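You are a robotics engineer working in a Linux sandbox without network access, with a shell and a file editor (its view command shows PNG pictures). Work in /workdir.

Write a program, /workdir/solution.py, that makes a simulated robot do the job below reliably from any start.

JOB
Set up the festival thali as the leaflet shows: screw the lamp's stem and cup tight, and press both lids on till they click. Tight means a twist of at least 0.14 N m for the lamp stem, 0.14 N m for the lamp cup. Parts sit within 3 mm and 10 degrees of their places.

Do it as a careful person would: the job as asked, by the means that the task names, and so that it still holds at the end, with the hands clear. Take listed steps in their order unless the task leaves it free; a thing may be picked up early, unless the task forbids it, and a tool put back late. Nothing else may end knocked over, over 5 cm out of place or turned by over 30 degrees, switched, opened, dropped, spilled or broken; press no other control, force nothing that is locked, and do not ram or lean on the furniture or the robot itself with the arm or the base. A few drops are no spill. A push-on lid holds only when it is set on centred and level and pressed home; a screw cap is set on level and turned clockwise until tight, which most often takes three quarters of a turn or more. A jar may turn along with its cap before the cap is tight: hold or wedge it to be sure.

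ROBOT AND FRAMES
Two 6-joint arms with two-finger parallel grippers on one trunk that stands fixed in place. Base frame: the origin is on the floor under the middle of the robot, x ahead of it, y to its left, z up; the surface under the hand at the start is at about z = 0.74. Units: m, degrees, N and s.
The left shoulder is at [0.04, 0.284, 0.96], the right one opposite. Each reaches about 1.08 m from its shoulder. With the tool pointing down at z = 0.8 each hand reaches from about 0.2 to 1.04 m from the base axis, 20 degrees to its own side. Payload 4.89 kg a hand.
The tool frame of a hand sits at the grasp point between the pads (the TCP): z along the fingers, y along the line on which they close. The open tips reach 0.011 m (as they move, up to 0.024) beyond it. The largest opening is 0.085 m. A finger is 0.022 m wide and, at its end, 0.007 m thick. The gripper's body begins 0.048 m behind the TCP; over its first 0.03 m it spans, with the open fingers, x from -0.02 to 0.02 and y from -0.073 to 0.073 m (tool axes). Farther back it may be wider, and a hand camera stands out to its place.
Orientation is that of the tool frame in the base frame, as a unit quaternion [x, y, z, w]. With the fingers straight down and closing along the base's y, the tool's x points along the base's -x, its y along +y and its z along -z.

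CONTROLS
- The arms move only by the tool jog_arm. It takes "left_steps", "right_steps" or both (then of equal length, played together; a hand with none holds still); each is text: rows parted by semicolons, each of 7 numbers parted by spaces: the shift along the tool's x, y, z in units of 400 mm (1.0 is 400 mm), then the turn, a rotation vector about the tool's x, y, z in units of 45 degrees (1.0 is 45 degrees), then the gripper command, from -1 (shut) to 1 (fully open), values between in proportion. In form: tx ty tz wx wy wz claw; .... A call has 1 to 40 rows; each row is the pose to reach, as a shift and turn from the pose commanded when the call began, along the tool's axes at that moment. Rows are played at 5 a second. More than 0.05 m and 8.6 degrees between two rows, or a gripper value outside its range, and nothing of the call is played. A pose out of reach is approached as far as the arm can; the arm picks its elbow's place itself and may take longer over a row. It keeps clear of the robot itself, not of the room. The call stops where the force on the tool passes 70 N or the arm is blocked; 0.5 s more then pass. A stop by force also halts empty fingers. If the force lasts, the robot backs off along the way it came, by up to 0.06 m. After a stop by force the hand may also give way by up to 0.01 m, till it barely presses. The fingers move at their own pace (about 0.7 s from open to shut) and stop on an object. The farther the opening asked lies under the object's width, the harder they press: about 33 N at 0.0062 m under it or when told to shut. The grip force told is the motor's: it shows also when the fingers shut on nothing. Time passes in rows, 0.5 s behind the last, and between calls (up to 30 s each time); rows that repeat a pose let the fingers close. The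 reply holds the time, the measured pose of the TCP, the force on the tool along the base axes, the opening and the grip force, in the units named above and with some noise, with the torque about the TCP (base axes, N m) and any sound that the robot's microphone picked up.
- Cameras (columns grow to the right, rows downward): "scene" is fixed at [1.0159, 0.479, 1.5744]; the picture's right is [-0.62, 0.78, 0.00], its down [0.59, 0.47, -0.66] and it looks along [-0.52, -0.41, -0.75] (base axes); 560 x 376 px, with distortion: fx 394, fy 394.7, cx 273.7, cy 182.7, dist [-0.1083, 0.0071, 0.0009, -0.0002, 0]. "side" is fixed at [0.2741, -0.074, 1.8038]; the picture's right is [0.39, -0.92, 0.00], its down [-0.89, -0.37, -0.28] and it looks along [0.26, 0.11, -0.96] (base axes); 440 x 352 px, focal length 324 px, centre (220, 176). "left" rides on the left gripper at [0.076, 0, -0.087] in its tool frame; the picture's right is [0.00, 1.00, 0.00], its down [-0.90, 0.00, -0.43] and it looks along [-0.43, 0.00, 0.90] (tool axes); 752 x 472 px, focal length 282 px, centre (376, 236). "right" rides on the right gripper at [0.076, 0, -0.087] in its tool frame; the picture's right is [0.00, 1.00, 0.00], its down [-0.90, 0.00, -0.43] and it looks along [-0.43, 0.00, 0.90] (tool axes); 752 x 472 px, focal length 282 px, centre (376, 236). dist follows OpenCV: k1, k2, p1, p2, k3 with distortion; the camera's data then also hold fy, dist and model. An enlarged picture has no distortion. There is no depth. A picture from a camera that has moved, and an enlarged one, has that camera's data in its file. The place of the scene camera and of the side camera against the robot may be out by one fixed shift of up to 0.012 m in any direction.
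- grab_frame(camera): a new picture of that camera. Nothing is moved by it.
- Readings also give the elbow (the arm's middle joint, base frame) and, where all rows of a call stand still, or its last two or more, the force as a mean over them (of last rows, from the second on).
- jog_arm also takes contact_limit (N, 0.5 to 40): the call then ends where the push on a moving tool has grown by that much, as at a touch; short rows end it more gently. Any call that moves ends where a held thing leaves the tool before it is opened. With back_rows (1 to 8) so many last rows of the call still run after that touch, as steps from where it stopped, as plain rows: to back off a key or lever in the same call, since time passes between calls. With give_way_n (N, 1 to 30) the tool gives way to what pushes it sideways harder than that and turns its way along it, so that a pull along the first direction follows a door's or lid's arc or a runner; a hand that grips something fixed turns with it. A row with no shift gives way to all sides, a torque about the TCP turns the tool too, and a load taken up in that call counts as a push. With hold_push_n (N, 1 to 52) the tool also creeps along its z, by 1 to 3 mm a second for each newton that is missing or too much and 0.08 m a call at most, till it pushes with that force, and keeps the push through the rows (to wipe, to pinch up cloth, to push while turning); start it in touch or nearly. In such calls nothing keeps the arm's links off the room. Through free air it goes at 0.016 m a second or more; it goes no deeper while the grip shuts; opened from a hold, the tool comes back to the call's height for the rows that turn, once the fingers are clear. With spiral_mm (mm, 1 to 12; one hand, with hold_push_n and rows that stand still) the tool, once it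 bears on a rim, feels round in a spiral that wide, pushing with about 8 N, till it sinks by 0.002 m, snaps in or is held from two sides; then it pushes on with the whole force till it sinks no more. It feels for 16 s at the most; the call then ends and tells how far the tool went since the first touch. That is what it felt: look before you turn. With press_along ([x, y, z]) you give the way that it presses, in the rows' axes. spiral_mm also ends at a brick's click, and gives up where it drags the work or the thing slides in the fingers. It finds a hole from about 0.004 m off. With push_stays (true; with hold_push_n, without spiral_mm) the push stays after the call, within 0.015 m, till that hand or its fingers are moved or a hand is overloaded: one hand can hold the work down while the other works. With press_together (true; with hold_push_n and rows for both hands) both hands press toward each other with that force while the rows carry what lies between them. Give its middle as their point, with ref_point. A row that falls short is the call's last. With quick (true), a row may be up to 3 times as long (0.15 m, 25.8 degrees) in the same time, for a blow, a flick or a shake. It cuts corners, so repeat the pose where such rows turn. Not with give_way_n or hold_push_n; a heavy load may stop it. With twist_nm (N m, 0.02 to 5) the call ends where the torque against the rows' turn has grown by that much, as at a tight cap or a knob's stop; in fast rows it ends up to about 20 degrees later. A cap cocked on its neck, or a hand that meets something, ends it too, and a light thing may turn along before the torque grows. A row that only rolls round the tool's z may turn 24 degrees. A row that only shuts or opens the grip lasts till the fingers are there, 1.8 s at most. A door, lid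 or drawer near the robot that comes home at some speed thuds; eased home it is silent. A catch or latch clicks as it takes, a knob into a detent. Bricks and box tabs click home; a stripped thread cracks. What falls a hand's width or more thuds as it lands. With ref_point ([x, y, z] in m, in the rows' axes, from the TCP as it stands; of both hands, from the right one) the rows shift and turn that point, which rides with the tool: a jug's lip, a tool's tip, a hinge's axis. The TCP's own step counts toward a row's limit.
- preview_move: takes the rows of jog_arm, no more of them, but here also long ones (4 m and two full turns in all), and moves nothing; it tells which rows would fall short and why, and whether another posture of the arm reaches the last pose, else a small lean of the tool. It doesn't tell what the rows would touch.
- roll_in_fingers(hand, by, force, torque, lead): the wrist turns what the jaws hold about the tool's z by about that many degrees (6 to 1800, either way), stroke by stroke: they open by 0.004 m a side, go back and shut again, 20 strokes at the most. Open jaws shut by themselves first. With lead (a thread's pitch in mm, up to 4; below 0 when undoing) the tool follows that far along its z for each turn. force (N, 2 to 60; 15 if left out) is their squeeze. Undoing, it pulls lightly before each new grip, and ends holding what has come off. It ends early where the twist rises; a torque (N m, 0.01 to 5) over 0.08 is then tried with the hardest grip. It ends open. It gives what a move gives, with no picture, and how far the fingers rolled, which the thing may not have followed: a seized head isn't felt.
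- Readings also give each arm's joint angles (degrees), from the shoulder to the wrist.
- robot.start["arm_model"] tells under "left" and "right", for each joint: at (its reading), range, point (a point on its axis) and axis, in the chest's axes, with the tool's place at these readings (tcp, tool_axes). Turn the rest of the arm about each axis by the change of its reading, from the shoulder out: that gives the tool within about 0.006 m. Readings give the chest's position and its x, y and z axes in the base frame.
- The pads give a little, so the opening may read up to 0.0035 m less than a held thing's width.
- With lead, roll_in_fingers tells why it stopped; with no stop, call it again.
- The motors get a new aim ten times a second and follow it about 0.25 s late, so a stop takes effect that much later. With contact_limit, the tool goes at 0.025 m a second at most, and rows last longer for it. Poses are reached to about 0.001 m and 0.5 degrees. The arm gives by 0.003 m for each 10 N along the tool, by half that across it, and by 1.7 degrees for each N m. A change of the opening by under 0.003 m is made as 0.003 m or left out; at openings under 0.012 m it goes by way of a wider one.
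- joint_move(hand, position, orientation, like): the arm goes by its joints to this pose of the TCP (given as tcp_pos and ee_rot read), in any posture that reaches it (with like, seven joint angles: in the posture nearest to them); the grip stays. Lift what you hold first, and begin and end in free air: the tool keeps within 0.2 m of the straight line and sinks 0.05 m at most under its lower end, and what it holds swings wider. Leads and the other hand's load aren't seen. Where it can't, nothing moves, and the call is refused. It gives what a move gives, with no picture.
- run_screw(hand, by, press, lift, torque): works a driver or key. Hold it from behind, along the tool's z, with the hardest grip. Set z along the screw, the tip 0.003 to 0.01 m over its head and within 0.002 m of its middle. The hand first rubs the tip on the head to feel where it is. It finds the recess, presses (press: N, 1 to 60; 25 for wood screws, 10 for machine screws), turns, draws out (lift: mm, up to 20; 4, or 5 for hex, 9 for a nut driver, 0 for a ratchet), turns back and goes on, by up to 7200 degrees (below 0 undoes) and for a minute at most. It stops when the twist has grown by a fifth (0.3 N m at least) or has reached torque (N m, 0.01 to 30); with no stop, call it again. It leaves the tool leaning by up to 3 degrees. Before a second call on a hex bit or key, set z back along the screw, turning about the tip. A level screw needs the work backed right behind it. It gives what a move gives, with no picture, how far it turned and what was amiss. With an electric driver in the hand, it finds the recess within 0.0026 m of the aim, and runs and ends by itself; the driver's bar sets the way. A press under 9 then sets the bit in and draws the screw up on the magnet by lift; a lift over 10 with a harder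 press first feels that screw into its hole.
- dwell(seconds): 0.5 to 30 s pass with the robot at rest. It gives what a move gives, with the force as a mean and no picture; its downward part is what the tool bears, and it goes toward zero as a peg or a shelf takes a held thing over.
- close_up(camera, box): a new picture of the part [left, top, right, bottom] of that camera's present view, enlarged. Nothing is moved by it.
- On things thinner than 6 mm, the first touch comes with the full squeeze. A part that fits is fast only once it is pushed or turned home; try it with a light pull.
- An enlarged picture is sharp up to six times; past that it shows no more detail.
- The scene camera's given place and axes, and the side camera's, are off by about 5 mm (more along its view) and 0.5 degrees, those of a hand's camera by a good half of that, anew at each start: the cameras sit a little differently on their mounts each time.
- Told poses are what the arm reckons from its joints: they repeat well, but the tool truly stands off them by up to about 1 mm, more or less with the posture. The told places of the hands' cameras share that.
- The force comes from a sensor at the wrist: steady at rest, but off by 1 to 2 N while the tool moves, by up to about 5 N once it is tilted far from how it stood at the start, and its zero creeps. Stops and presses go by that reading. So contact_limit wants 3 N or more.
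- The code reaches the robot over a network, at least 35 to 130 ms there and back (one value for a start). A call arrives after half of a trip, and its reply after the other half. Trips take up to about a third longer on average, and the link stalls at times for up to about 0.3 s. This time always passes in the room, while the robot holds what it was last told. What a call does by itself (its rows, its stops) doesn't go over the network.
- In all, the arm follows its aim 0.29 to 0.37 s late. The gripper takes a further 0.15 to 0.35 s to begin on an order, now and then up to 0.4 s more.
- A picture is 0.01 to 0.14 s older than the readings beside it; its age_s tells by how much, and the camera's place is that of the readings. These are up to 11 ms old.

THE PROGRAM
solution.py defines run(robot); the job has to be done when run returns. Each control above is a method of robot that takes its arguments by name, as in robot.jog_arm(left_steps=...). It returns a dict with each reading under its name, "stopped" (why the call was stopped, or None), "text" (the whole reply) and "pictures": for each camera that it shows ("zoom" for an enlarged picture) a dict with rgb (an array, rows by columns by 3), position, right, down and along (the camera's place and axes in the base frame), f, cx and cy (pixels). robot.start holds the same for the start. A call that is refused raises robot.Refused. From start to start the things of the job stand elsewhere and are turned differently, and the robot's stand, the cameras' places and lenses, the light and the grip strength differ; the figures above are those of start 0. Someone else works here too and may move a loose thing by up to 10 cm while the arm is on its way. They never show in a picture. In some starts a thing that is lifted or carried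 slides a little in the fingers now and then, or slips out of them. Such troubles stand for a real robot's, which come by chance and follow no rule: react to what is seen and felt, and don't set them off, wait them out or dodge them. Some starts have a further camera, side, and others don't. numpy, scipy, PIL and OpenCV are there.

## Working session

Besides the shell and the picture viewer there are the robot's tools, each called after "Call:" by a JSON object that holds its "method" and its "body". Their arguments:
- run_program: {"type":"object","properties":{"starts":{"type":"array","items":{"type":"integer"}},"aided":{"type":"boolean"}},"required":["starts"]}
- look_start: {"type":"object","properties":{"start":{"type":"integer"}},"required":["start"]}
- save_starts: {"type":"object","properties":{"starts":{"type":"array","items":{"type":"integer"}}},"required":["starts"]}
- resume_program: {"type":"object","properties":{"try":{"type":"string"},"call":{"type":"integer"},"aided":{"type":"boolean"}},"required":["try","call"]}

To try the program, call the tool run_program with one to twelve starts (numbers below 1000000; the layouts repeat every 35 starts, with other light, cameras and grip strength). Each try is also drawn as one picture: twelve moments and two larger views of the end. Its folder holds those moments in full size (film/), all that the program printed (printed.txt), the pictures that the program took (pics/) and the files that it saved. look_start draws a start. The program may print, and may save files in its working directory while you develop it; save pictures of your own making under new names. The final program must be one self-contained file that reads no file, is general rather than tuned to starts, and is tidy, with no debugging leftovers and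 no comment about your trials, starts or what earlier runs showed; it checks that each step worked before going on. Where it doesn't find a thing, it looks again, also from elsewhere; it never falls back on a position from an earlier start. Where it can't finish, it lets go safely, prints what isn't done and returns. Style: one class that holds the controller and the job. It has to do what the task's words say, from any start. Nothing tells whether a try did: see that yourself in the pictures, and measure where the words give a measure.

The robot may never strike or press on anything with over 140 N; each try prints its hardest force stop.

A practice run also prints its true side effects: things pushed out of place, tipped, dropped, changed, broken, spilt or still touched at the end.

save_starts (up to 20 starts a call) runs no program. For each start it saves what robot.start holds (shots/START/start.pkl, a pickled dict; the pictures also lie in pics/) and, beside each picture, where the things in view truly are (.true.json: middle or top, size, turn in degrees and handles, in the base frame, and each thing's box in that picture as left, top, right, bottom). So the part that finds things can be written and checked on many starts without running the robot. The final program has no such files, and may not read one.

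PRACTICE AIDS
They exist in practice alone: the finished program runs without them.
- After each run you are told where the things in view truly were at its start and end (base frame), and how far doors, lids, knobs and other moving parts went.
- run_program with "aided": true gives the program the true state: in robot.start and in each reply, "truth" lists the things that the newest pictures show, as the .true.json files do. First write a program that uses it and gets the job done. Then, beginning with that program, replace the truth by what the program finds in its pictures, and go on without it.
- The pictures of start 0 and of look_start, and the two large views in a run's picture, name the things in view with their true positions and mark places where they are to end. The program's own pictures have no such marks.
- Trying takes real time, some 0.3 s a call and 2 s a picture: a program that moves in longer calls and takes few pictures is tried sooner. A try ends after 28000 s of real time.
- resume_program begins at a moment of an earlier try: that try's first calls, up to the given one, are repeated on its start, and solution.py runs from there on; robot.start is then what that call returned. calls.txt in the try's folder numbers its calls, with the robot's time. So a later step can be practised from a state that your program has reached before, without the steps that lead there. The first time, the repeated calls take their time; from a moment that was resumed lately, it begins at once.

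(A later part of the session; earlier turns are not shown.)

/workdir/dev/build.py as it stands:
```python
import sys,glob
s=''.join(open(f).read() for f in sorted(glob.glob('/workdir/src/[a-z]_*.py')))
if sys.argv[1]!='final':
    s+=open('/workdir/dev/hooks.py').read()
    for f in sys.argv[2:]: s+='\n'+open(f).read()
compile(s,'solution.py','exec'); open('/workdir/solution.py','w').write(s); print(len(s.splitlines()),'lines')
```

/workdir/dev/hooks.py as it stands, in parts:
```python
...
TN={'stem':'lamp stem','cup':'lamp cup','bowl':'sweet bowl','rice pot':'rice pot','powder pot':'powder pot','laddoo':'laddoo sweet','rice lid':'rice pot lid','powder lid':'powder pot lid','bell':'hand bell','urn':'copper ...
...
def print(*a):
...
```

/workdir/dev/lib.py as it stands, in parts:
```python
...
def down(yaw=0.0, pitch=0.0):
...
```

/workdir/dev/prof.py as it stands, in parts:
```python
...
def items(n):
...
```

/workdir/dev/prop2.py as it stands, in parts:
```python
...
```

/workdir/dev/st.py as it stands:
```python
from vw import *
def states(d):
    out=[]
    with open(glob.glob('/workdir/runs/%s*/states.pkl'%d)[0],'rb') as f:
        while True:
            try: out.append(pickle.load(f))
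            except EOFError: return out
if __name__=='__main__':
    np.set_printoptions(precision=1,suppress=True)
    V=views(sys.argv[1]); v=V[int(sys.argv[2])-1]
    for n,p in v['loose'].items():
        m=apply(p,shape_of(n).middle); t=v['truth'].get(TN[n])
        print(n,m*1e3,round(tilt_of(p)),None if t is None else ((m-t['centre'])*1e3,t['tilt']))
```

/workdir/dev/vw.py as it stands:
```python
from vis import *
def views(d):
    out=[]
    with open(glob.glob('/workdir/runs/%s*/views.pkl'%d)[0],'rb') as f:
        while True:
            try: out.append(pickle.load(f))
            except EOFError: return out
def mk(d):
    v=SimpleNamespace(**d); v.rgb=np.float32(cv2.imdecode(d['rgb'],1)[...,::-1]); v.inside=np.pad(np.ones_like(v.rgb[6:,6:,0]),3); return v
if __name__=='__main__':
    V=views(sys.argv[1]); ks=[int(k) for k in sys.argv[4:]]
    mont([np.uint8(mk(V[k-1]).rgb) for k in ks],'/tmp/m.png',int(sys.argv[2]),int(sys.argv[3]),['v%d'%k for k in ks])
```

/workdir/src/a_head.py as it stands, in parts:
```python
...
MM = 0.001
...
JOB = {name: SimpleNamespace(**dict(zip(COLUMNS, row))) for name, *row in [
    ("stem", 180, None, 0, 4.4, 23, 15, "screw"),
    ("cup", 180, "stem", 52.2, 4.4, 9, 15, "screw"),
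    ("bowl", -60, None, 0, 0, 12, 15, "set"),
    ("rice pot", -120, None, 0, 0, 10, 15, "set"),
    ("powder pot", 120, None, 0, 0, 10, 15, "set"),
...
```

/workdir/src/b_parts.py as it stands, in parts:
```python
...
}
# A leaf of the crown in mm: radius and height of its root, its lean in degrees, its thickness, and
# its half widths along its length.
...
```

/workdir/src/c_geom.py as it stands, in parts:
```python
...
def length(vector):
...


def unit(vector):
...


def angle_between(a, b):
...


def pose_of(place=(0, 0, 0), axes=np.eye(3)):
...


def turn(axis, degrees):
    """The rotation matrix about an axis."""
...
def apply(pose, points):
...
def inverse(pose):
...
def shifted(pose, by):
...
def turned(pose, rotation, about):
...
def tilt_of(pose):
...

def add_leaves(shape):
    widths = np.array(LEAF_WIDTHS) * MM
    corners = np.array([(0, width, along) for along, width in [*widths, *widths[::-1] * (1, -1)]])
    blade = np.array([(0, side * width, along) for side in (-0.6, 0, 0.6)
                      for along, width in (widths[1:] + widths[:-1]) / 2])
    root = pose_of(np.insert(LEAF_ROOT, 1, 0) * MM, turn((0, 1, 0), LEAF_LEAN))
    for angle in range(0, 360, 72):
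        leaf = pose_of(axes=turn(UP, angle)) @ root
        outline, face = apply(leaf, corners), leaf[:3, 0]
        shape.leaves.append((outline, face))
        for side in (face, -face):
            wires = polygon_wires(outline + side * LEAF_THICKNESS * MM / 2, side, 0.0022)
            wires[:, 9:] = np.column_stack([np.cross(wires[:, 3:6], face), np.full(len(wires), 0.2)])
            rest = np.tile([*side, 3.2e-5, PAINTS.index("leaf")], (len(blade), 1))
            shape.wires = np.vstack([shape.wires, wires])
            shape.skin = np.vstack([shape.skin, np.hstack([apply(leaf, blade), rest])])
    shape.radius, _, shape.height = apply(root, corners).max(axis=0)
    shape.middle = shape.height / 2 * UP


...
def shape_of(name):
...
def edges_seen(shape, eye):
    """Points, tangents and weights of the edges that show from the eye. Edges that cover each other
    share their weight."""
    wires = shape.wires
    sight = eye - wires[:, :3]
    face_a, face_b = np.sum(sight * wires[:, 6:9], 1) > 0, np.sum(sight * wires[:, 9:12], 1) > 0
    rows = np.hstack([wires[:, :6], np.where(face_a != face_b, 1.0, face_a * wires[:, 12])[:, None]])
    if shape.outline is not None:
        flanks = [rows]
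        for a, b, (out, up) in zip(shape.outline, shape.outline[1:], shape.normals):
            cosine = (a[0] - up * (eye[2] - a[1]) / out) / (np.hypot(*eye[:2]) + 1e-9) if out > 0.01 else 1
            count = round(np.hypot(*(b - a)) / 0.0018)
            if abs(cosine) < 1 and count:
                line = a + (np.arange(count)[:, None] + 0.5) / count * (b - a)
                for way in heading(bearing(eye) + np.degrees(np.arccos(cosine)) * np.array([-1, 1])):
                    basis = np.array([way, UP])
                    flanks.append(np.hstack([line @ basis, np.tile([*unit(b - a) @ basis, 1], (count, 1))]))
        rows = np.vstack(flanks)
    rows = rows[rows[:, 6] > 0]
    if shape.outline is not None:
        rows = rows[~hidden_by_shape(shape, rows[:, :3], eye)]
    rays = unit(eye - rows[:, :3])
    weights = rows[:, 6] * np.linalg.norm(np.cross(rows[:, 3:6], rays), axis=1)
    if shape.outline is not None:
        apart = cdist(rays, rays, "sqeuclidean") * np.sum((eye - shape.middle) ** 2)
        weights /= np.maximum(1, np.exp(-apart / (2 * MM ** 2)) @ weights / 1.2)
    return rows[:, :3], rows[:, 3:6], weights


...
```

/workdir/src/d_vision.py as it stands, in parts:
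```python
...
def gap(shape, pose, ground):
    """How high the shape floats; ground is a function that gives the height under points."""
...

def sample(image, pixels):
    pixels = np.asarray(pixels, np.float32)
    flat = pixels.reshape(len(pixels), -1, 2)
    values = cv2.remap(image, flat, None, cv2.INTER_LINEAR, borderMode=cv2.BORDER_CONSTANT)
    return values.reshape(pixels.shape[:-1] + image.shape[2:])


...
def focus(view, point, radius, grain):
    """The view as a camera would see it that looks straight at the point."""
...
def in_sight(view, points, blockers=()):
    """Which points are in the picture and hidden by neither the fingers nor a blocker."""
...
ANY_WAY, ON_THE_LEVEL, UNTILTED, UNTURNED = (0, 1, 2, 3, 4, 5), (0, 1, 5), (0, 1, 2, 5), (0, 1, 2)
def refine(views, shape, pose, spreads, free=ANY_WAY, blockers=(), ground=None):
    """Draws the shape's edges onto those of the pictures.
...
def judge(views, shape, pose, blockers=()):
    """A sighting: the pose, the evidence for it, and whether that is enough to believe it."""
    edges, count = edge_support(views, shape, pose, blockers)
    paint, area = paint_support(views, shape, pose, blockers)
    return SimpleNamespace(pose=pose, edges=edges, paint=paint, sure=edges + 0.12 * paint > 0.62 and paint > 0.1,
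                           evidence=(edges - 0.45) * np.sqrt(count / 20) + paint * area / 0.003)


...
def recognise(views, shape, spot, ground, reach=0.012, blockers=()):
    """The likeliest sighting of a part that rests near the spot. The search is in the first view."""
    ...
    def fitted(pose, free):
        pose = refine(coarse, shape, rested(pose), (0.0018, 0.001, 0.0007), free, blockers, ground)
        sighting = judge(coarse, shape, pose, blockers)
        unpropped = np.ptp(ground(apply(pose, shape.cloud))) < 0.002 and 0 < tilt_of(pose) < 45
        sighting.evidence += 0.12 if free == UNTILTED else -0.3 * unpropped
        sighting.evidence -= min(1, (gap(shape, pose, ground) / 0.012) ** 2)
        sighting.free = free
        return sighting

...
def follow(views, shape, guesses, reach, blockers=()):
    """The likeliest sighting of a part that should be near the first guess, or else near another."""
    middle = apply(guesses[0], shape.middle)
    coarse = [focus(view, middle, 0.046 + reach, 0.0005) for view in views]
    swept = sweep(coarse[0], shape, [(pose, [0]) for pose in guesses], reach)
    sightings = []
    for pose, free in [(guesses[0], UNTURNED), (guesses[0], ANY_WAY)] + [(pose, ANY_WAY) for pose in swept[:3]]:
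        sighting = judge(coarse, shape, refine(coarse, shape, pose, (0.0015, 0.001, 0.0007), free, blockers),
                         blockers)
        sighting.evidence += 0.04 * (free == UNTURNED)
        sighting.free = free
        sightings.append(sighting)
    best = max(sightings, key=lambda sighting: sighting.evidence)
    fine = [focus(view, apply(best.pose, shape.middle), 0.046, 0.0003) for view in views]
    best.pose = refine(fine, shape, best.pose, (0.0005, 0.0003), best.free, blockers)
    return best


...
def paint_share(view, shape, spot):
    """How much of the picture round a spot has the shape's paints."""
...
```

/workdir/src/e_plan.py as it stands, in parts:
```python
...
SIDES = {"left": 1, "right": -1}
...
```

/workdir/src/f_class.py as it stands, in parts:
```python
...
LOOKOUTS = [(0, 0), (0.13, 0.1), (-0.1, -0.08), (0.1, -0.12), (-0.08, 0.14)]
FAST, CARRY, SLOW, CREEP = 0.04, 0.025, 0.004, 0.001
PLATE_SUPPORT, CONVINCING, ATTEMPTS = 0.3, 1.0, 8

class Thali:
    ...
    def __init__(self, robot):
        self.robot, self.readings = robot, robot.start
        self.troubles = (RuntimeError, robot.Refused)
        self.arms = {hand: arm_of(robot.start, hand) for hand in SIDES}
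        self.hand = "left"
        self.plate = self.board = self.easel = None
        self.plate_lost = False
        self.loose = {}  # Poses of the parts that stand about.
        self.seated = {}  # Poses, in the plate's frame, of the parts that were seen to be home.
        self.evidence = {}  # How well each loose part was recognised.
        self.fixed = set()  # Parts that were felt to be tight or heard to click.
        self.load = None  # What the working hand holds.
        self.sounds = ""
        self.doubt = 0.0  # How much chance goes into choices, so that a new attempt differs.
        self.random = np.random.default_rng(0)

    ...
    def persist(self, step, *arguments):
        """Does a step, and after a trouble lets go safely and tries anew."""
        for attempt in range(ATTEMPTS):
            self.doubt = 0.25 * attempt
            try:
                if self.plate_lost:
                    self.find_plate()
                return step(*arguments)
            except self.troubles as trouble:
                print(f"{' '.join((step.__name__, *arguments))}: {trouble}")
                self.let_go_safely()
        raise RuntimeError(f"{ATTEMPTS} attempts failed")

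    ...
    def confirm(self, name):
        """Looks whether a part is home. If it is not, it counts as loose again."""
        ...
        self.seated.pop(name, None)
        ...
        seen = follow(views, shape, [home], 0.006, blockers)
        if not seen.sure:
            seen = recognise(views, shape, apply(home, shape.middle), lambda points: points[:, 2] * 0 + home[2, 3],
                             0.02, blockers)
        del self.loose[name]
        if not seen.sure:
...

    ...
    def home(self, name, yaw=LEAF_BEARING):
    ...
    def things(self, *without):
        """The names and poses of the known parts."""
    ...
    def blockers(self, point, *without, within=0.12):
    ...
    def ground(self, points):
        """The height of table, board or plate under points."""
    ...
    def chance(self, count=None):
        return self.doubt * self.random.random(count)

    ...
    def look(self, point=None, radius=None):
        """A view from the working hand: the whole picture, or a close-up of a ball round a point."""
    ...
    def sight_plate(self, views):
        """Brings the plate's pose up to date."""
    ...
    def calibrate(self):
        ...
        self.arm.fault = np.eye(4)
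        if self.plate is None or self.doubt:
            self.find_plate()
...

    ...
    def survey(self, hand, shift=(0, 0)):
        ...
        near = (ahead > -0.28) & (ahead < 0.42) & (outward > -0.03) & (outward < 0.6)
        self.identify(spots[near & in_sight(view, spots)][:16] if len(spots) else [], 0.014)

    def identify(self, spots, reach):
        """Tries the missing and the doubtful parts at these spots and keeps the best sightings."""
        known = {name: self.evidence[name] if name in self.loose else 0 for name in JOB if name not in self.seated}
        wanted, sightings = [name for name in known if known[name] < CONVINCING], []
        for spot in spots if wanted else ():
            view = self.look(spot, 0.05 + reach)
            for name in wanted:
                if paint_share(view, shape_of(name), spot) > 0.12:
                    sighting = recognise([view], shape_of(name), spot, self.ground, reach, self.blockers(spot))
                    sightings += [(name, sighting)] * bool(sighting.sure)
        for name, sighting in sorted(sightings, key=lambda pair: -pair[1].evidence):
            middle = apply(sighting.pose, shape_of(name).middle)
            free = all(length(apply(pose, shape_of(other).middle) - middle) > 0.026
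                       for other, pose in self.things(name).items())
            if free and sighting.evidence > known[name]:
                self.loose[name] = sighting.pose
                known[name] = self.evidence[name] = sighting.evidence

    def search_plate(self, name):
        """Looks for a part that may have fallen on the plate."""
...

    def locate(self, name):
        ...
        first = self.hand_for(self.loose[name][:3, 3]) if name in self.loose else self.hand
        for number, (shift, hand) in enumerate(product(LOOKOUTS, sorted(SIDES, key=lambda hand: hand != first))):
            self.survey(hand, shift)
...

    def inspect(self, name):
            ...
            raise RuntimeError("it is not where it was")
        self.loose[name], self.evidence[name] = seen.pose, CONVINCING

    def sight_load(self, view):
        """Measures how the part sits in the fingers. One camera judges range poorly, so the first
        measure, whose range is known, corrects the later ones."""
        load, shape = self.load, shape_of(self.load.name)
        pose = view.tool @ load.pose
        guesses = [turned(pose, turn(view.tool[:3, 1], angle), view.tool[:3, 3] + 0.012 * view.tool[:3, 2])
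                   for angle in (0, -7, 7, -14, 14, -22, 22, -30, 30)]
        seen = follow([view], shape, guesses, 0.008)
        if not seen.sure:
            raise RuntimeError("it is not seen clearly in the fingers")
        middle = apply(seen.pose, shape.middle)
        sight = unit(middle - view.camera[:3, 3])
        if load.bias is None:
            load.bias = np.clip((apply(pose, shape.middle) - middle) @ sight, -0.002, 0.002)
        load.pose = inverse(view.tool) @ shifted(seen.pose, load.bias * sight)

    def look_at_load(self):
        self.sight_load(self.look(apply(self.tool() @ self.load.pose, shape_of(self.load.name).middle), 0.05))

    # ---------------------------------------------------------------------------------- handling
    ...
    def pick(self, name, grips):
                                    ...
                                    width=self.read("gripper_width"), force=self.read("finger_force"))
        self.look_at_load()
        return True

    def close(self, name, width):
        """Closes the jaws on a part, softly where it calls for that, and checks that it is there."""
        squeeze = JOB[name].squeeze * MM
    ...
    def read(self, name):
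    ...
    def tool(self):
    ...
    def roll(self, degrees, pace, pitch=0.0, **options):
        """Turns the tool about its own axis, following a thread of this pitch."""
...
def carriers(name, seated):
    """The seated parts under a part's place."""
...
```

View /tmp/m.png

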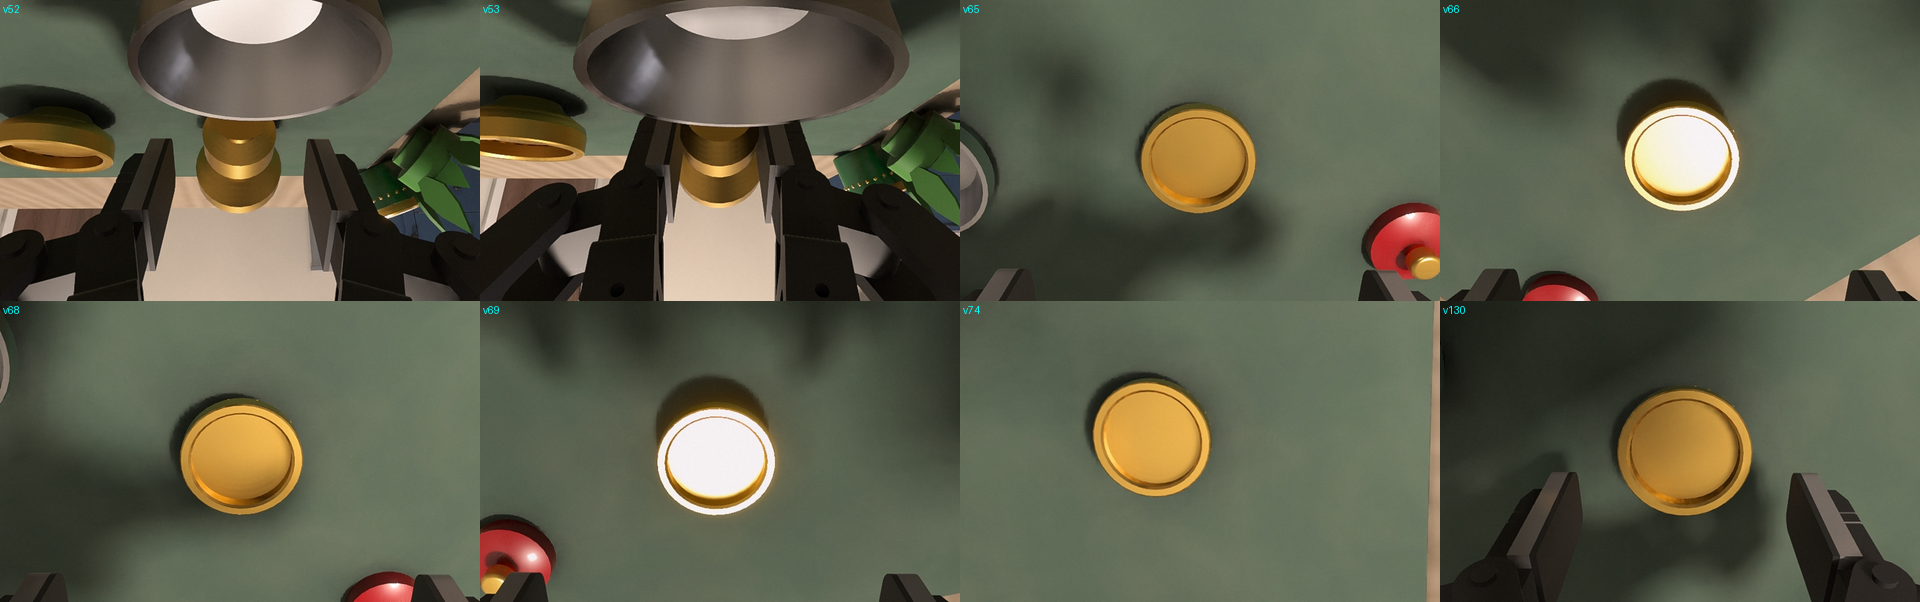

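```bash
cd /workdir && python3 - <<'E'
import sys; sys.path.insert(0,'dev')
open('dev/ed.py','w').write('''
def sub(path, old, new, count=1):
    s=open(path).read(); assert s.count(old)>=1, (path, old[:70]); open(path,'w').write(s.replace(old,new,count))
def between(path, start, end, new):
    s=open(path).read(); a=s.index(start); b=s.index(end,a+1); open(path,'w').write(s[:a]+new+s[b:])
A,B,C,V,P,F=['/workdir/src/'+n+'.py' for n in 'a_head b_parts c_geom d_vision e_plan f_class'.split()]
H='/workdir/dev/hooks.py'
''')
from ed import *
sub(V,'''def sample(image, pixels):''','''def oddness(shape, pose, ground):
    """How unlikely it is that the shape rests like this: afloat, toppling or upside down."""
    points = apply(pose, shape.cloud)
    gaps = points[:, 2] - ground(points)
    support = cv2.convexHull(np.float32(points[gaps < gaps.min() + 0.002, :2]))
    overhang = -cv2.pointPolygonTest(support, tuple(apply(pose, shape.middle)[:2]), True)
    propped = np.ptp(points[:, 2] - gaps) > 0.002
    askew = 4 < tilt_of(pose) < 45 and not propped or overhang > 0.006 and not propped
    return min(1, (gaps.min() / 0.012) ** 2) + 0.3 * askew + 0.3 * (tilt_of(pose) > 120)


def sample(image, pixels):''')
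sub(V,'''        unpropped = np.ptp(ground(apply(pose, shape.cloud))) < 0.002 and 0 < tilt_of(pose) < 45
        sighting.evidence += 0.12 if free == UNTILTED else -0.3 * unpropped
        sighting.evidence -= min(1, (gap(shape, pose, ground) / 0.012) ** 2)
''','''        sighting.evidence += 0.15 * (free == UNTILTED) - oddness(shape, pose, ground)
''')
sub(V,'askew = 4 < tilt_of(pose) < 45 and not propped or overhang > 0.006 and not propped','askew = not propped and (1 < tilt_of(pose) < 45 or overhang > 0.006)')
E
cd dev; cat > fol.py <<'E'
from vw import *
np.set_printoptions(precision=1,suppress=True)
V=views(sys.argv[1]); n=sys.argv[2]; sh=shape_of(n)
for k in map(int,sys.argv[3:]):
    d=V[k-1]; v=mk(d); t=d['truth'][TN[n]]
    pose=pose_of(np.array(t['centre'])-sh.middle)
    co=[focus(v,apply(pose,sh.middle),.054,.0005)]
    for ang in (0,-7,7,-14,14,-22,22,-30,30):
        g=turned(pose,turn(v.tool[:3,1],ang),apply(pose,sh.middle))
        for free in (UNTURNED,ANY_WAY):
            s=judge(co,sh,refine(co,sh,g,(.0015,.001,.0007),free))
            print(k,ang,len(free),'e%.2f p%.2f ev%.2f tilt %.0f'%(s.edges,s.paint,s.evidence,tilt_of(s.pose)),end=' | ')
        print()
E
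python3 fol.py 018_start56 laddoo 123 124; grep "laddoo" ../runs/018_start{38,44}/log.txt | grep "fol\|rec .* sure" | cut -d: -f2 | cut -c1-130 | head -50
```

```text
123 0 3 e0.77 p1.59 ev1.00 tilt 0 | 123 0 6 e0.80 p1.57 ev1.02 tilt 13 | 
123 -7 3 e0.79 p1.58 ev1.02 tilt 7 | 123 -7 6 e0.93 p1.63 ev1.23 tilt 24 | 
123 7 3 e0.69 p1.57 ev0.89 tilt 7 | 123 7 6 e0.79 p1.55 ev1.02 tilt 10 | 
123 -14 3 e0.80 p1.58 ev1.03 tilt 14 | 123 -14 6 e0.97 p1.81 ev1.32 tilt 29 | 
123 14 3 e0.66 p1.42 ev0.82 tilt 14 | 123 14 6 e0.77 p1.60 ev1.01 tilt 1 | 
123 -22 3 e0.91 p1.61 ev1.19 tilt 22 | 123 -22 6 e0.97 p1.81 ev1.32 tilt 30 | 
123 22 3 e0.56 p1.27 ev0.60 tilt 22 | 123 22 6 e0.77 p1.59 ev1.01 tilt 1 | 
123 -30 3 e0.96 p1.81 ev1.32 tilt 30 | 123 -30 6 e0.96 p1.81 ev1.31 tilt 32 | 
123 30 3 e0.53 p1.03 ev0.49 tilt 30 | 123 30 6 e0.77 p1.59 ev1.01 tilt 1 | 
124 0 3 e0.76 p1.58 ev0.96 tilt 0 | 124 0 6 e0.74 p1.60 ev0.93 tilt 5 | 
124 -7 3 e0.72 p1.58 ev0.86 tilt 7 | 124 -7 6 e0.76 p1.60 ev0.96 tilt 2 | 
124 7 3 e0.66 p1.54 ev0.80 tilt 7 | 124 7 6 e0.73 p1.61 ev0.91 tilt 4 | 
124 -14 3 e0.73 p1.57 ev0.86 tilt 14 | 124 -14 6 e0.90 p1.66 ev1.10 tilt 31 | 
124 14 3 e0.60 p1.38 ev0.66 tilt 14 | 124 14 6 e0.75 p1.60 ev0.95 tilt 2 | 
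124 -22 3 e0.76 p1.58 ev0.93 tilt 22 | 124 -22 6 e0.94 p1.79 ev1.18 tilt 33 | 
124 22 3 e0.52 p1.27 ev0.51 tilt 22 | 124 22 6 e0.75 p1.60 ev0.94 tilt 2 | 
124 -30 3 e0.91 p1.65 ev1.12 tilt 30 | 124 -30 6 e0.93 p1.81 ev1.16 tilt 33 | 
124 30 3 e0.48 p1.00 ev0.37 tilt 30 | 124 30 6 e0.74 p1.60 ev0.94 tilt 2 | 
  53   79   22     rec laddoo v31 e0.75 p1.58 ev1.15 sure 4 [ 659.6 -164.4  767.8] tilt 0 err [-0.4 -0.4  0.8] true tilt 0
  58   79   25     rec laddoo v36 e0.48 p1.56 ev0.56 sure 6 [ 453.9 -239.   763.1] tilt 168 err [-206.1  -75.    -3.9] true tilt 0
 402  651   52     rec laddoo v130 e0.74 p1.61 ev1.07 sure 4 [ 659.9 -163.9  768.2] tilt 0 err [-0.1  0.1  1.2] true tilt 0
 406  656   52     fol laddoo v131 e0.78 p1.60 ev1.07 sure 3 [ 660.4 -164.1  766.7] tilt 0 err [ 0.4 -0.1 -0.3] true tilt 0
 413  666   53     fol laddoo v132 e0.94 p1.78 ev1.19 sure 6 [ 660.1 -164.3  766.9] tilt 34 err [ 0.1 -0.3 -0.1] true tilt 0
 415  669   53     fol laddoo v133 e0.92 p1.58 ev1.14 sure 6 [676.8  -4.8 808. ] tilt 5 err [-0.2  0.2  1. ] true tilt 33
 418  673   54     fol laddoo v135 e0.93 p1.63 ev1.14 sure 6 [ 704.5 -129.5  781.7] tilt 5 err [-0.5 -0.5  0.7] true tilt 37
 429  688   54     rec laddoo v137 e0.78 p1.57 ev1.22 sure 4 [ 691.7 -124.3  767.5] tilt 0 err [-0.3 -0.3  0.5] true tilt 0
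 443  698   56     rec laddoo v149 e0.75 p1.43 ev1.04 sure 4 [ 691.7 -124.   768.1] tilt 0 err [-0.3 -0.   1.1] true tilt 0
 448  706   56     fol laddoo v150 e0.78 p1.58 ev1.05 sure 3 [ 692.  -124.3  767.4] tilt 0 err [ 0.  -0.3  0.4] true tilt 0
 455  715   56     fol laddoo v151 e0.88 p1.78 ev1.11 sure 6 [ 692.4 -123.6  767.2] tilt 33 err [ 0.4 -0.6  0.2] true tilt 0
 457  719   56     fol laddoo v152 e0.92 p1.74 ev1.20 sure 3 [676.1  -4.9 807.4] tilt 0 err [0.1 0.1 0.4] true tilt 34
 460  723   57     fol laddoo v154 e0.88 p1.77 ev1.13 sure 6 [ 665.8 -150.2  781.9] tilt 7 err [-0.2 -0.2 -0.1] true tilt 33
 471  738   58     rec laddoo v156 e0.75 p1.72 ev1.24 sure 6 [ 690.8 -155.5  767.5] tilt 111 err [-0.2 -1.5  1.5] true tilt 112
 489  749   60     rec laddoo v172 e0.74 p1.70 ev1.13 sure 6 [ 691.6 -154.2  765.9] tilt 111 err [ 0.6 -0.2 -0.1] true tilt 112
 494  758   61     fol laddoo v173 e0.79 p1.61 ev1.15 sure 3 [ 691.3 -154.4  765.3] tilt 111 err [ 0.3 -0.4 -0.7] true tilt 112
 505  774   61     fol laddoo v174 e0.74 p1.53 ev0.96 sure 3 [ 691.9 -154.8  765.3] tilt 111 err [ 0.9 -0.8 -0.7] true tilt 112
 508  784   62     fol laddoo v175 e0.78 p1.58 ev1.01 sure 6 [ 684.8 -188.5  786.9] tilt 19 err [-0.2  0.5  0.9] true tilt 20
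 518  801   62     rec laddoo v177 e0.74 p1.61 ev1.09 sure 4 [ 694.  -193.7  768.1] tilt 0 err [-0.   0.3  1.1] true tilt 0
 523  809   62     fol laddoo v178 e0.78 p1.58 ev1.07 sure 3 [ 694.2 -194.1  767. ] tilt 0 err [ 0.2 -0.1  0. ] true tilt 0
 530  818   62     fol laddoo v179 e0.91 p1.81 ev1.14 sure 6 [ 694.6 -192.8  767.1] tilt 34 err [0.6 0.2 0.1] true tilt 1
 532  822   63     fol laddoo v180 e0.93 p1.79 ev1.19 sure 3 [675.2  -5.3 810.7] tilt 0 err [ 0.2 -0.3  0.7] true tilt 34
 535  827   64     fol laddoo v182 e0.89 p1.78 ev1.15 sure 3 [ 706.1 -149.3  781.4] tilt 0 err [ 0.1 -0.3  0.4] true tilt 34
 546  843   64     rec laddoo v184 e0.77 p1.51 ev1.17 sure 4 [ 700.2 -161.7  767.8] tilt 0 err [-0.8 -0.7  0.8] true tilt 0
 561  853   66     rec laddoo v197 e0.74 p1.60 ev1.08 sure 4 [ 700.6 -161.2  767.7] tilt 0 err [-0.4 -0.2  0.7] true tilt 0
 564  859   66     fol laddoo v198 e0.77 p1.58 ev1.05 sure 3 [ 700.8 -161.4  767.4] tilt 0 err [-0.2 -0.4  0.4] true tilt 0
 571  868   66     fol laddoo v199 e0.91 p1.80 ev1.13 sure 6 [ 701.2 -161.   767.5] tilt 33 err [ 0.2 -0.   0.5] true tilt 0
 574  875   66     fol laddoo v200 e0.93 p1.73 ev1.18 sure 3 [675.6  -4.8 809.2] tilt 0 err [-0.4 -0.8  0.2] true tilt 33
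 577  881   67     fol laddoo v202 e0.90 p1.75 ev1.15 sure 3 [ 565.9 -130.8  781.1] tilt 1 err [-0.1  0.2  0.1] true tilt 33
 588  896   68     rec laddoo v204 e0.75 p1.51 ev1.11 sure 4 [ 553.6 -131.9  767.8] tilt 0 err [-0.4  0.1  0.8] true tilt 0
 603  906   70     rec laddoo v217 e0.74 p1.57 ev1.08 sure 4 [ 553.7 -131.6  767.8] tilt 0 err [-0.3  0.4  0.8] true tilt 0
 608  914   70     fol laddoo v218 e0.78 p1.59 ev1.05 sure 3 [ 553.8 -131.8  767.2] tilt 0 err [-0.2  0.2  0.2] true tilt 0
 615  923   70     fol laddoo v219 e0.90 p1.76 ev1.13 sure 6 [ 553.8 -131.4  767.3] tilt 33 err [-0.2 -0.4  0.3] true tilt 0
 621  931   71     rec laddoo v221 e0.75 p1.55 ev1.13 sure 4 [ 558.8 -128.2  767.8] tilt 0 err [-0.2 -0.2  0.8] true tilt 0
 638  941   73     rec laddoo v236 e0.74 p1.44 ev1.03 sure 4 [ 558.7 -128.1  767.9] tilt 0 err [-0.3 -0.1  0.9] true tilt 0
 642  947   73     fol laddoo v237 e0.78 p1.59 ev1.05 sure 3 [ 559.  -127.9  766.9] tilt 0 err [ 0.   0.1 -0.1] true tilt 0
 649  956   73     fol laddoo v238 e0.93 p1.78 ev1.17 sure 6 [ 559.  -127.9  767.1] tilt 33 err [0.  0.1 0.1] true tilt 0
 651  960   73     fol laddoo v239 e0.93 p1.73 ev1.19 sure 3 [676.   -5.2 808.3] tilt 0 err [ 0.  -0.2  0.3] true tilt 34
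 654  966   74     fol laddoo v241 e0.94 p1.76 ev1.21 sure 3 [ 604.8 -169.7  782.4] tilt 0 err [-0.2  0.3  0.4] true tilt 34
 665  981   75     rec laddoo v243 e0.76 p1.55 ev1.15 sure 4 [ 590.7 -170.6  767.6] tilt 0 err [-0.3 -0.6  0.6] true tilt 0
 682  991   77     rec laddoo v258 e0.74 p1.59 ev1.09 sure 4 [ 591.1 -170.3  767.6] tilt 0 err [ 0.1 -0.3  0.6] true tilt 0
 687  999   77     fol laddoo v259 e0.79 p1.60 ev1.07 sure 3 [ 590.9 -170.6  767.5] tilt 0 err [-0.1 -0.6  0.5] true tilt 0
 694 1008   77     fol laddoo v260 e0.93 p1.76 ev1.15 sure 6 [ 590.6 -170.3  767.6] tilt 33 err [-0.4 -0.3  0.6] true tilt 0
 696 1012   78     fol laddoo v261 e0.94 p1.78 ev1.19 sure 6 [677.1  -4.8 809.1] tilt 5 err [0.1 0.2 1.1] true tilt 33
 699 1016   78     fol laddoo v263 e0.87 p1.77 ev1.14 sure 3 [ 624.8 -149.7  782.9] tilt 0 err [-0.2  0.3  0.9] true tilt 37
 710 1031   79     rec laddoo v265 e0.74 p1.72 ev1.23 sure 6 [ 646.1 -137.5  767.3] tilt 110 err [ 0.1 -0.5  1.3] true tilt 112
 725 1041   81     rec laddoo v278 e0.74 p1.70 ev1.15 sure 6 [ 646.3 -136.6  766.1] tilt 111 err [0.3 0.4 0.1] true tilt 112
 731 1055   81     fol laddoo v279 e0.78 p1.46 ev1.05 sure 3 [ 646.7 -136.7  765.7] tilt 111 err [ 0.7  0.3 -0.3] true tilt 112
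 740 1067   81     fol laddoo v280 e0.81 p1.68 ev0.96 sure 6 [ 647.1 -135.4  765.9] tilt 84 err [ 1.1  0.6 -0.1] true tilt 112
 743 1076   82     fol laddoo v281 e0.95 p1.77 ev1.18 sure 6 [ 684.3 -169.1  786. ] tilt 2 err [-0.7 -1.1  2. ] true tilt 37
```

```bash
cd /workdir/dev && python3 - <<'E'
from ed import *
sub(B,'# A leaf of the crown in mm','''# Up to this height in mm a part's edges are frilled and make poor guides.
FRILLS = {"laddoo": 13.5}
# A leaf of the crown in mm''')
sub(C,'''        add_leaves(shape)
''','''        add_leaves(shape)
    shape.frill = FRILLS.get(name, -1) * MM
''')
sub(C,'''        weights /= np.maximum(1, np.exp(-apart / (2 * MM ** 2)) @ weights / 1.2)
''','''        weights /= np.maximum(1, np.exp(-apart / (2 * MM ** 2)) @ weights / 1.2)
        weights[rows[:, 2] < shape.frill] *= 0.3
''')
sub(V,'sure=edges + 0.12 * paint > 0.62 and paint > 0.1,','sure=edges + 0.12 * paint > 0.58,')
sub(V,'''        sighting.evidence += 0.04 * (free == UNTURNED)
''','''        sighting.evidence += 0.03 * (free == UNTURNED) - 0.01 * angle_between(sighting.pose[:3, 2], guesses[0][:3, 2])
''')
between(F,'    def identify(self','    def search_plate','''    def identify(self, spots, reach):
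        """Tries the parts at these spots. A sighting replaces a weaker one of the same part."""
        known = {name: self.evidence[name] if name in self.loose else 0 for name in JOB if name not in self.seated}
        sightings = []
        for spot in spots:
            view = self.look(spot, 0.05 + reach)
            for name in known:
                if known[name] < CERTAIN and paint_share(view, shape_of(name), spot) > 0.12:
                    sighting = recognise([view], shape_of(name), spot, self.ground, reach, self.blockers(spot))
                    sightings += [(name, sighting)] * bool(sighting.sure and sighting.paint > 0.1)
        for name, sighting in sorted(sightings, key=lambda pair: -pair[1].evidence):
            middle = apply(sighting.pose, shape_of(name).middle)
            free = all(length((apply(pose, shape_of(other).middle) - middle)[:2]) > 0.028
                       for other, pose in self.things(name, *carriers(name, self.seated)).items())
            if free and sighting.evidence > known[name]:
                self.loose[name] = sighting.pose
                known[name] = self.evidence[name] = sighting.evidence

''')
sub(F,'PLATE_SUPPORT, CONVINCING, ATTEMPTS = 0.3, 1.0, 8','PLATE_SUPPORT, CERTAIN, ATTEMPTS = 0.3, 9, 8')
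sub(F,'seen.pose, CONVINCING','seen.pose, CERTAIN')
sub(F,'''        self.identify(spots[near & in_sight(view, spots)][:16] if len(spots) else [], 0.014)''','''        if len(spots) and len(self.things()) < len(JOB):
            self.identify(spots[near & in_sight(view, spots)][:14], 0.014)''')
sub(F,'''        for number, (shift, hand) in enumerate(product(LOOKOUTS, sorted(SIDES, key=lambda hand: hand != first))):''','''        shifts = np.roll(LOOKOUTS, -(self.attempt // 2), axis=0)
        for number, (shift, hand) in enumerate(product(shifts, sorted(SIDES, key=lambda hand: hand != first))):''')
sub(F,'''        self.doubt = 0.0  # How much chance goes into choices, so that a new attempt differs.
''','''        self.attempt = 0  # How often the present step has failed.
''')
sub(F,'''        for attempt in range(ATTEMPTS):
            self.doubt = 0.25 * attempt
''','''        for self.attempt in range(ATTEMPTS):
''')
sub(F,'''        return self.doubt * self.random.random(count)''','''        """Costs by chance, which make each new attempt differ more from the first."""
        return 0.25 * self.attempt * self.random.random(count)''')
sub(F,'if self.plate is None or self.doubt:','if self.plate is None or self.attempt:')
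sub(F,'''        if not seen.sure:
            seen = recognise(views, shape, apply(home, shape.middle), lambda points: points[:, 2] * 0 + home[2, 3],
                             0.02, blockers)
''','''        other = recognise(views, shape, apply(home, shape.middle), lambda points: points[:, 2] * 0 + home[2, 3],
                          0.02, blockers)
        if not seen.sure or other.evidence > seen.evidence + 0.3:
            seen = other
''')
sub(F,'''        seen = follow([view], shape, guesses, 0.008)
        if not seen.sure:
            raise RuntimeError("it is not seen clearly in the fingers")
        middle = apply(seen.pose, shape.middle)
        sight = unit(middle - view.camera[:3, 3])
        if load.bias is None:
            load.bias = np.clip((apply(pose, shape.middle) - middle) @ sight, -0.002, 0.002)
        load.pose = inverse(view.tool) @ shifted(seen.pose, load.bias * sight)

    def look_at_load(self):
        self.sight_load(self.look(apply(self.tool() @ self.load.pose, shape_of(self.load.name).middle), 0.05))
''','''        seen = follow([view], shape, guesses, 0.008, self.blockers(pose[:3, 3]))
        middle = apply(seen.pose, shape.middle)
        sight = unit(middle - view.camera[:3, 3])
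        if load.bias is None:
            load.bias = seen.sure * np.clip((apply(pose, shape.middle) - middle) @ sight, -0.002, 0.002)
        if seen.sure:
            load.pose = inverse(view.tool) @ shifted(seen.pose, load.bias * sight)
        return seen.sure
''')
sub(F,'''    def sight_load(self, view):
        """Measures how the part sits in the fingers. One camera judges range poorly, so the first
        measure, whose range is known, corrects the later ones."""
        load, shape = self.load, shape_of(self.load.name)
        pose = view.tool @ load.pose
''','''    def sight_load(self):
        """Measures how the part sits in the fingers, and tells whether it could. One camera judges
        range poorly, so the first measure, whose range is known, corrects the later ones."""
        load, shape = self.load, shape_of(self.load.name)
        pose = self.tool() @ load.pose
        view = self.look(apply(pose, shape.middle), 0.05)
''')
sub(F,'''        self.look_at_load()
        return True''','''        self.sight_load()
        return True''')
sub(F,'''        try:
            self.look_at_load()
        except RuntimeError as trouble:
            print(f"setting down by feel: {trouble}")
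''','''        self.sight_load()
''')
sub(F,'''            self.look_at_load()
            self.sight_plate([self.look()])''','''            if not self.sight_load():
                raise RuntimeError("it is not seen clearly in the fingers")
            self.sight_plate([self.look()])''')
E
python3 fol.py 018_start56 laddoo 124 | head -4; sed -n '/def survey/,/def identify/p' ../src/f_class.py
```

```text
124 0 3 e0.86 p1.58 ev0.96 tilt 0 | 124 0 6 e0.83 p1.60 ev0.92 tilt 4 | 
124 -7 3 e0.83 p1.58 ev0.92 tilt 7 | 124 -7 6 e0.85 p1.60 ev0.96 tilt 2 | 
124 7 3 e0.80 p1.54 ev0.89 tilt 7 | 124 7 6 e0.83 p1.60 ev0.93 tilt 3 | 
124 -14 3 e0.81 p1.56 ev0.88 tilt 14 | 124 -14 6 e0.90 p1.60 ev1.05 tilt 27 | 
    def survey(self, hand, shift=(0, 0)):
        """Looks over a hand's side: forgets the parts that are gone and names what stands out."""
        self.use(hand)
        self.arm.opening = FULL_OPENING
        self.travel(self.lookout(*shift))
        view = self.look()
        for name, pose in list(self.loose.items()):
            paint, area = paint_support([view], shape_of(name), pose, self.blockers(pose[:3, 3], name))
            if self.hand_for(pose[:3, 3]) == hand and area > 1e-4 and paint < 0.1:
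                del self.loose[name]
        covers = [apply(self.plate, PLATE_RADIUS * heading(np.arange(0, 360, 5)) + 0.006 * UP),
                  apply(self.easel, easel_cloud()[::7])]
        covers += [apply(pose, shape_of(name).cloud) for name, pose in self.things().items()]
        spots = np.array([ray_to_level(view, pixel, self.board[2, 3] + 0.012)
                          for pixel in stand_outs(view, covers)]).reshape(-1, 3)
        ahead, outward = ((spots - self.board[:3, 3])[:, :2] * (1, SIDES[hand])).T
        near = (ahead > -0.28) & (ahead < 0.42) & (outward > -0.03) & (outward < 0.6)
        if len(spots) and len(self.things()) < len(JOB):
            self.identify(spots[near & in_sight(view, spots)][:14], 0.014)

    def identify(self, spots, reach):
```

```bash
cd /workdir && python3 dev/build.py dev
```

```text
1867 lines
```

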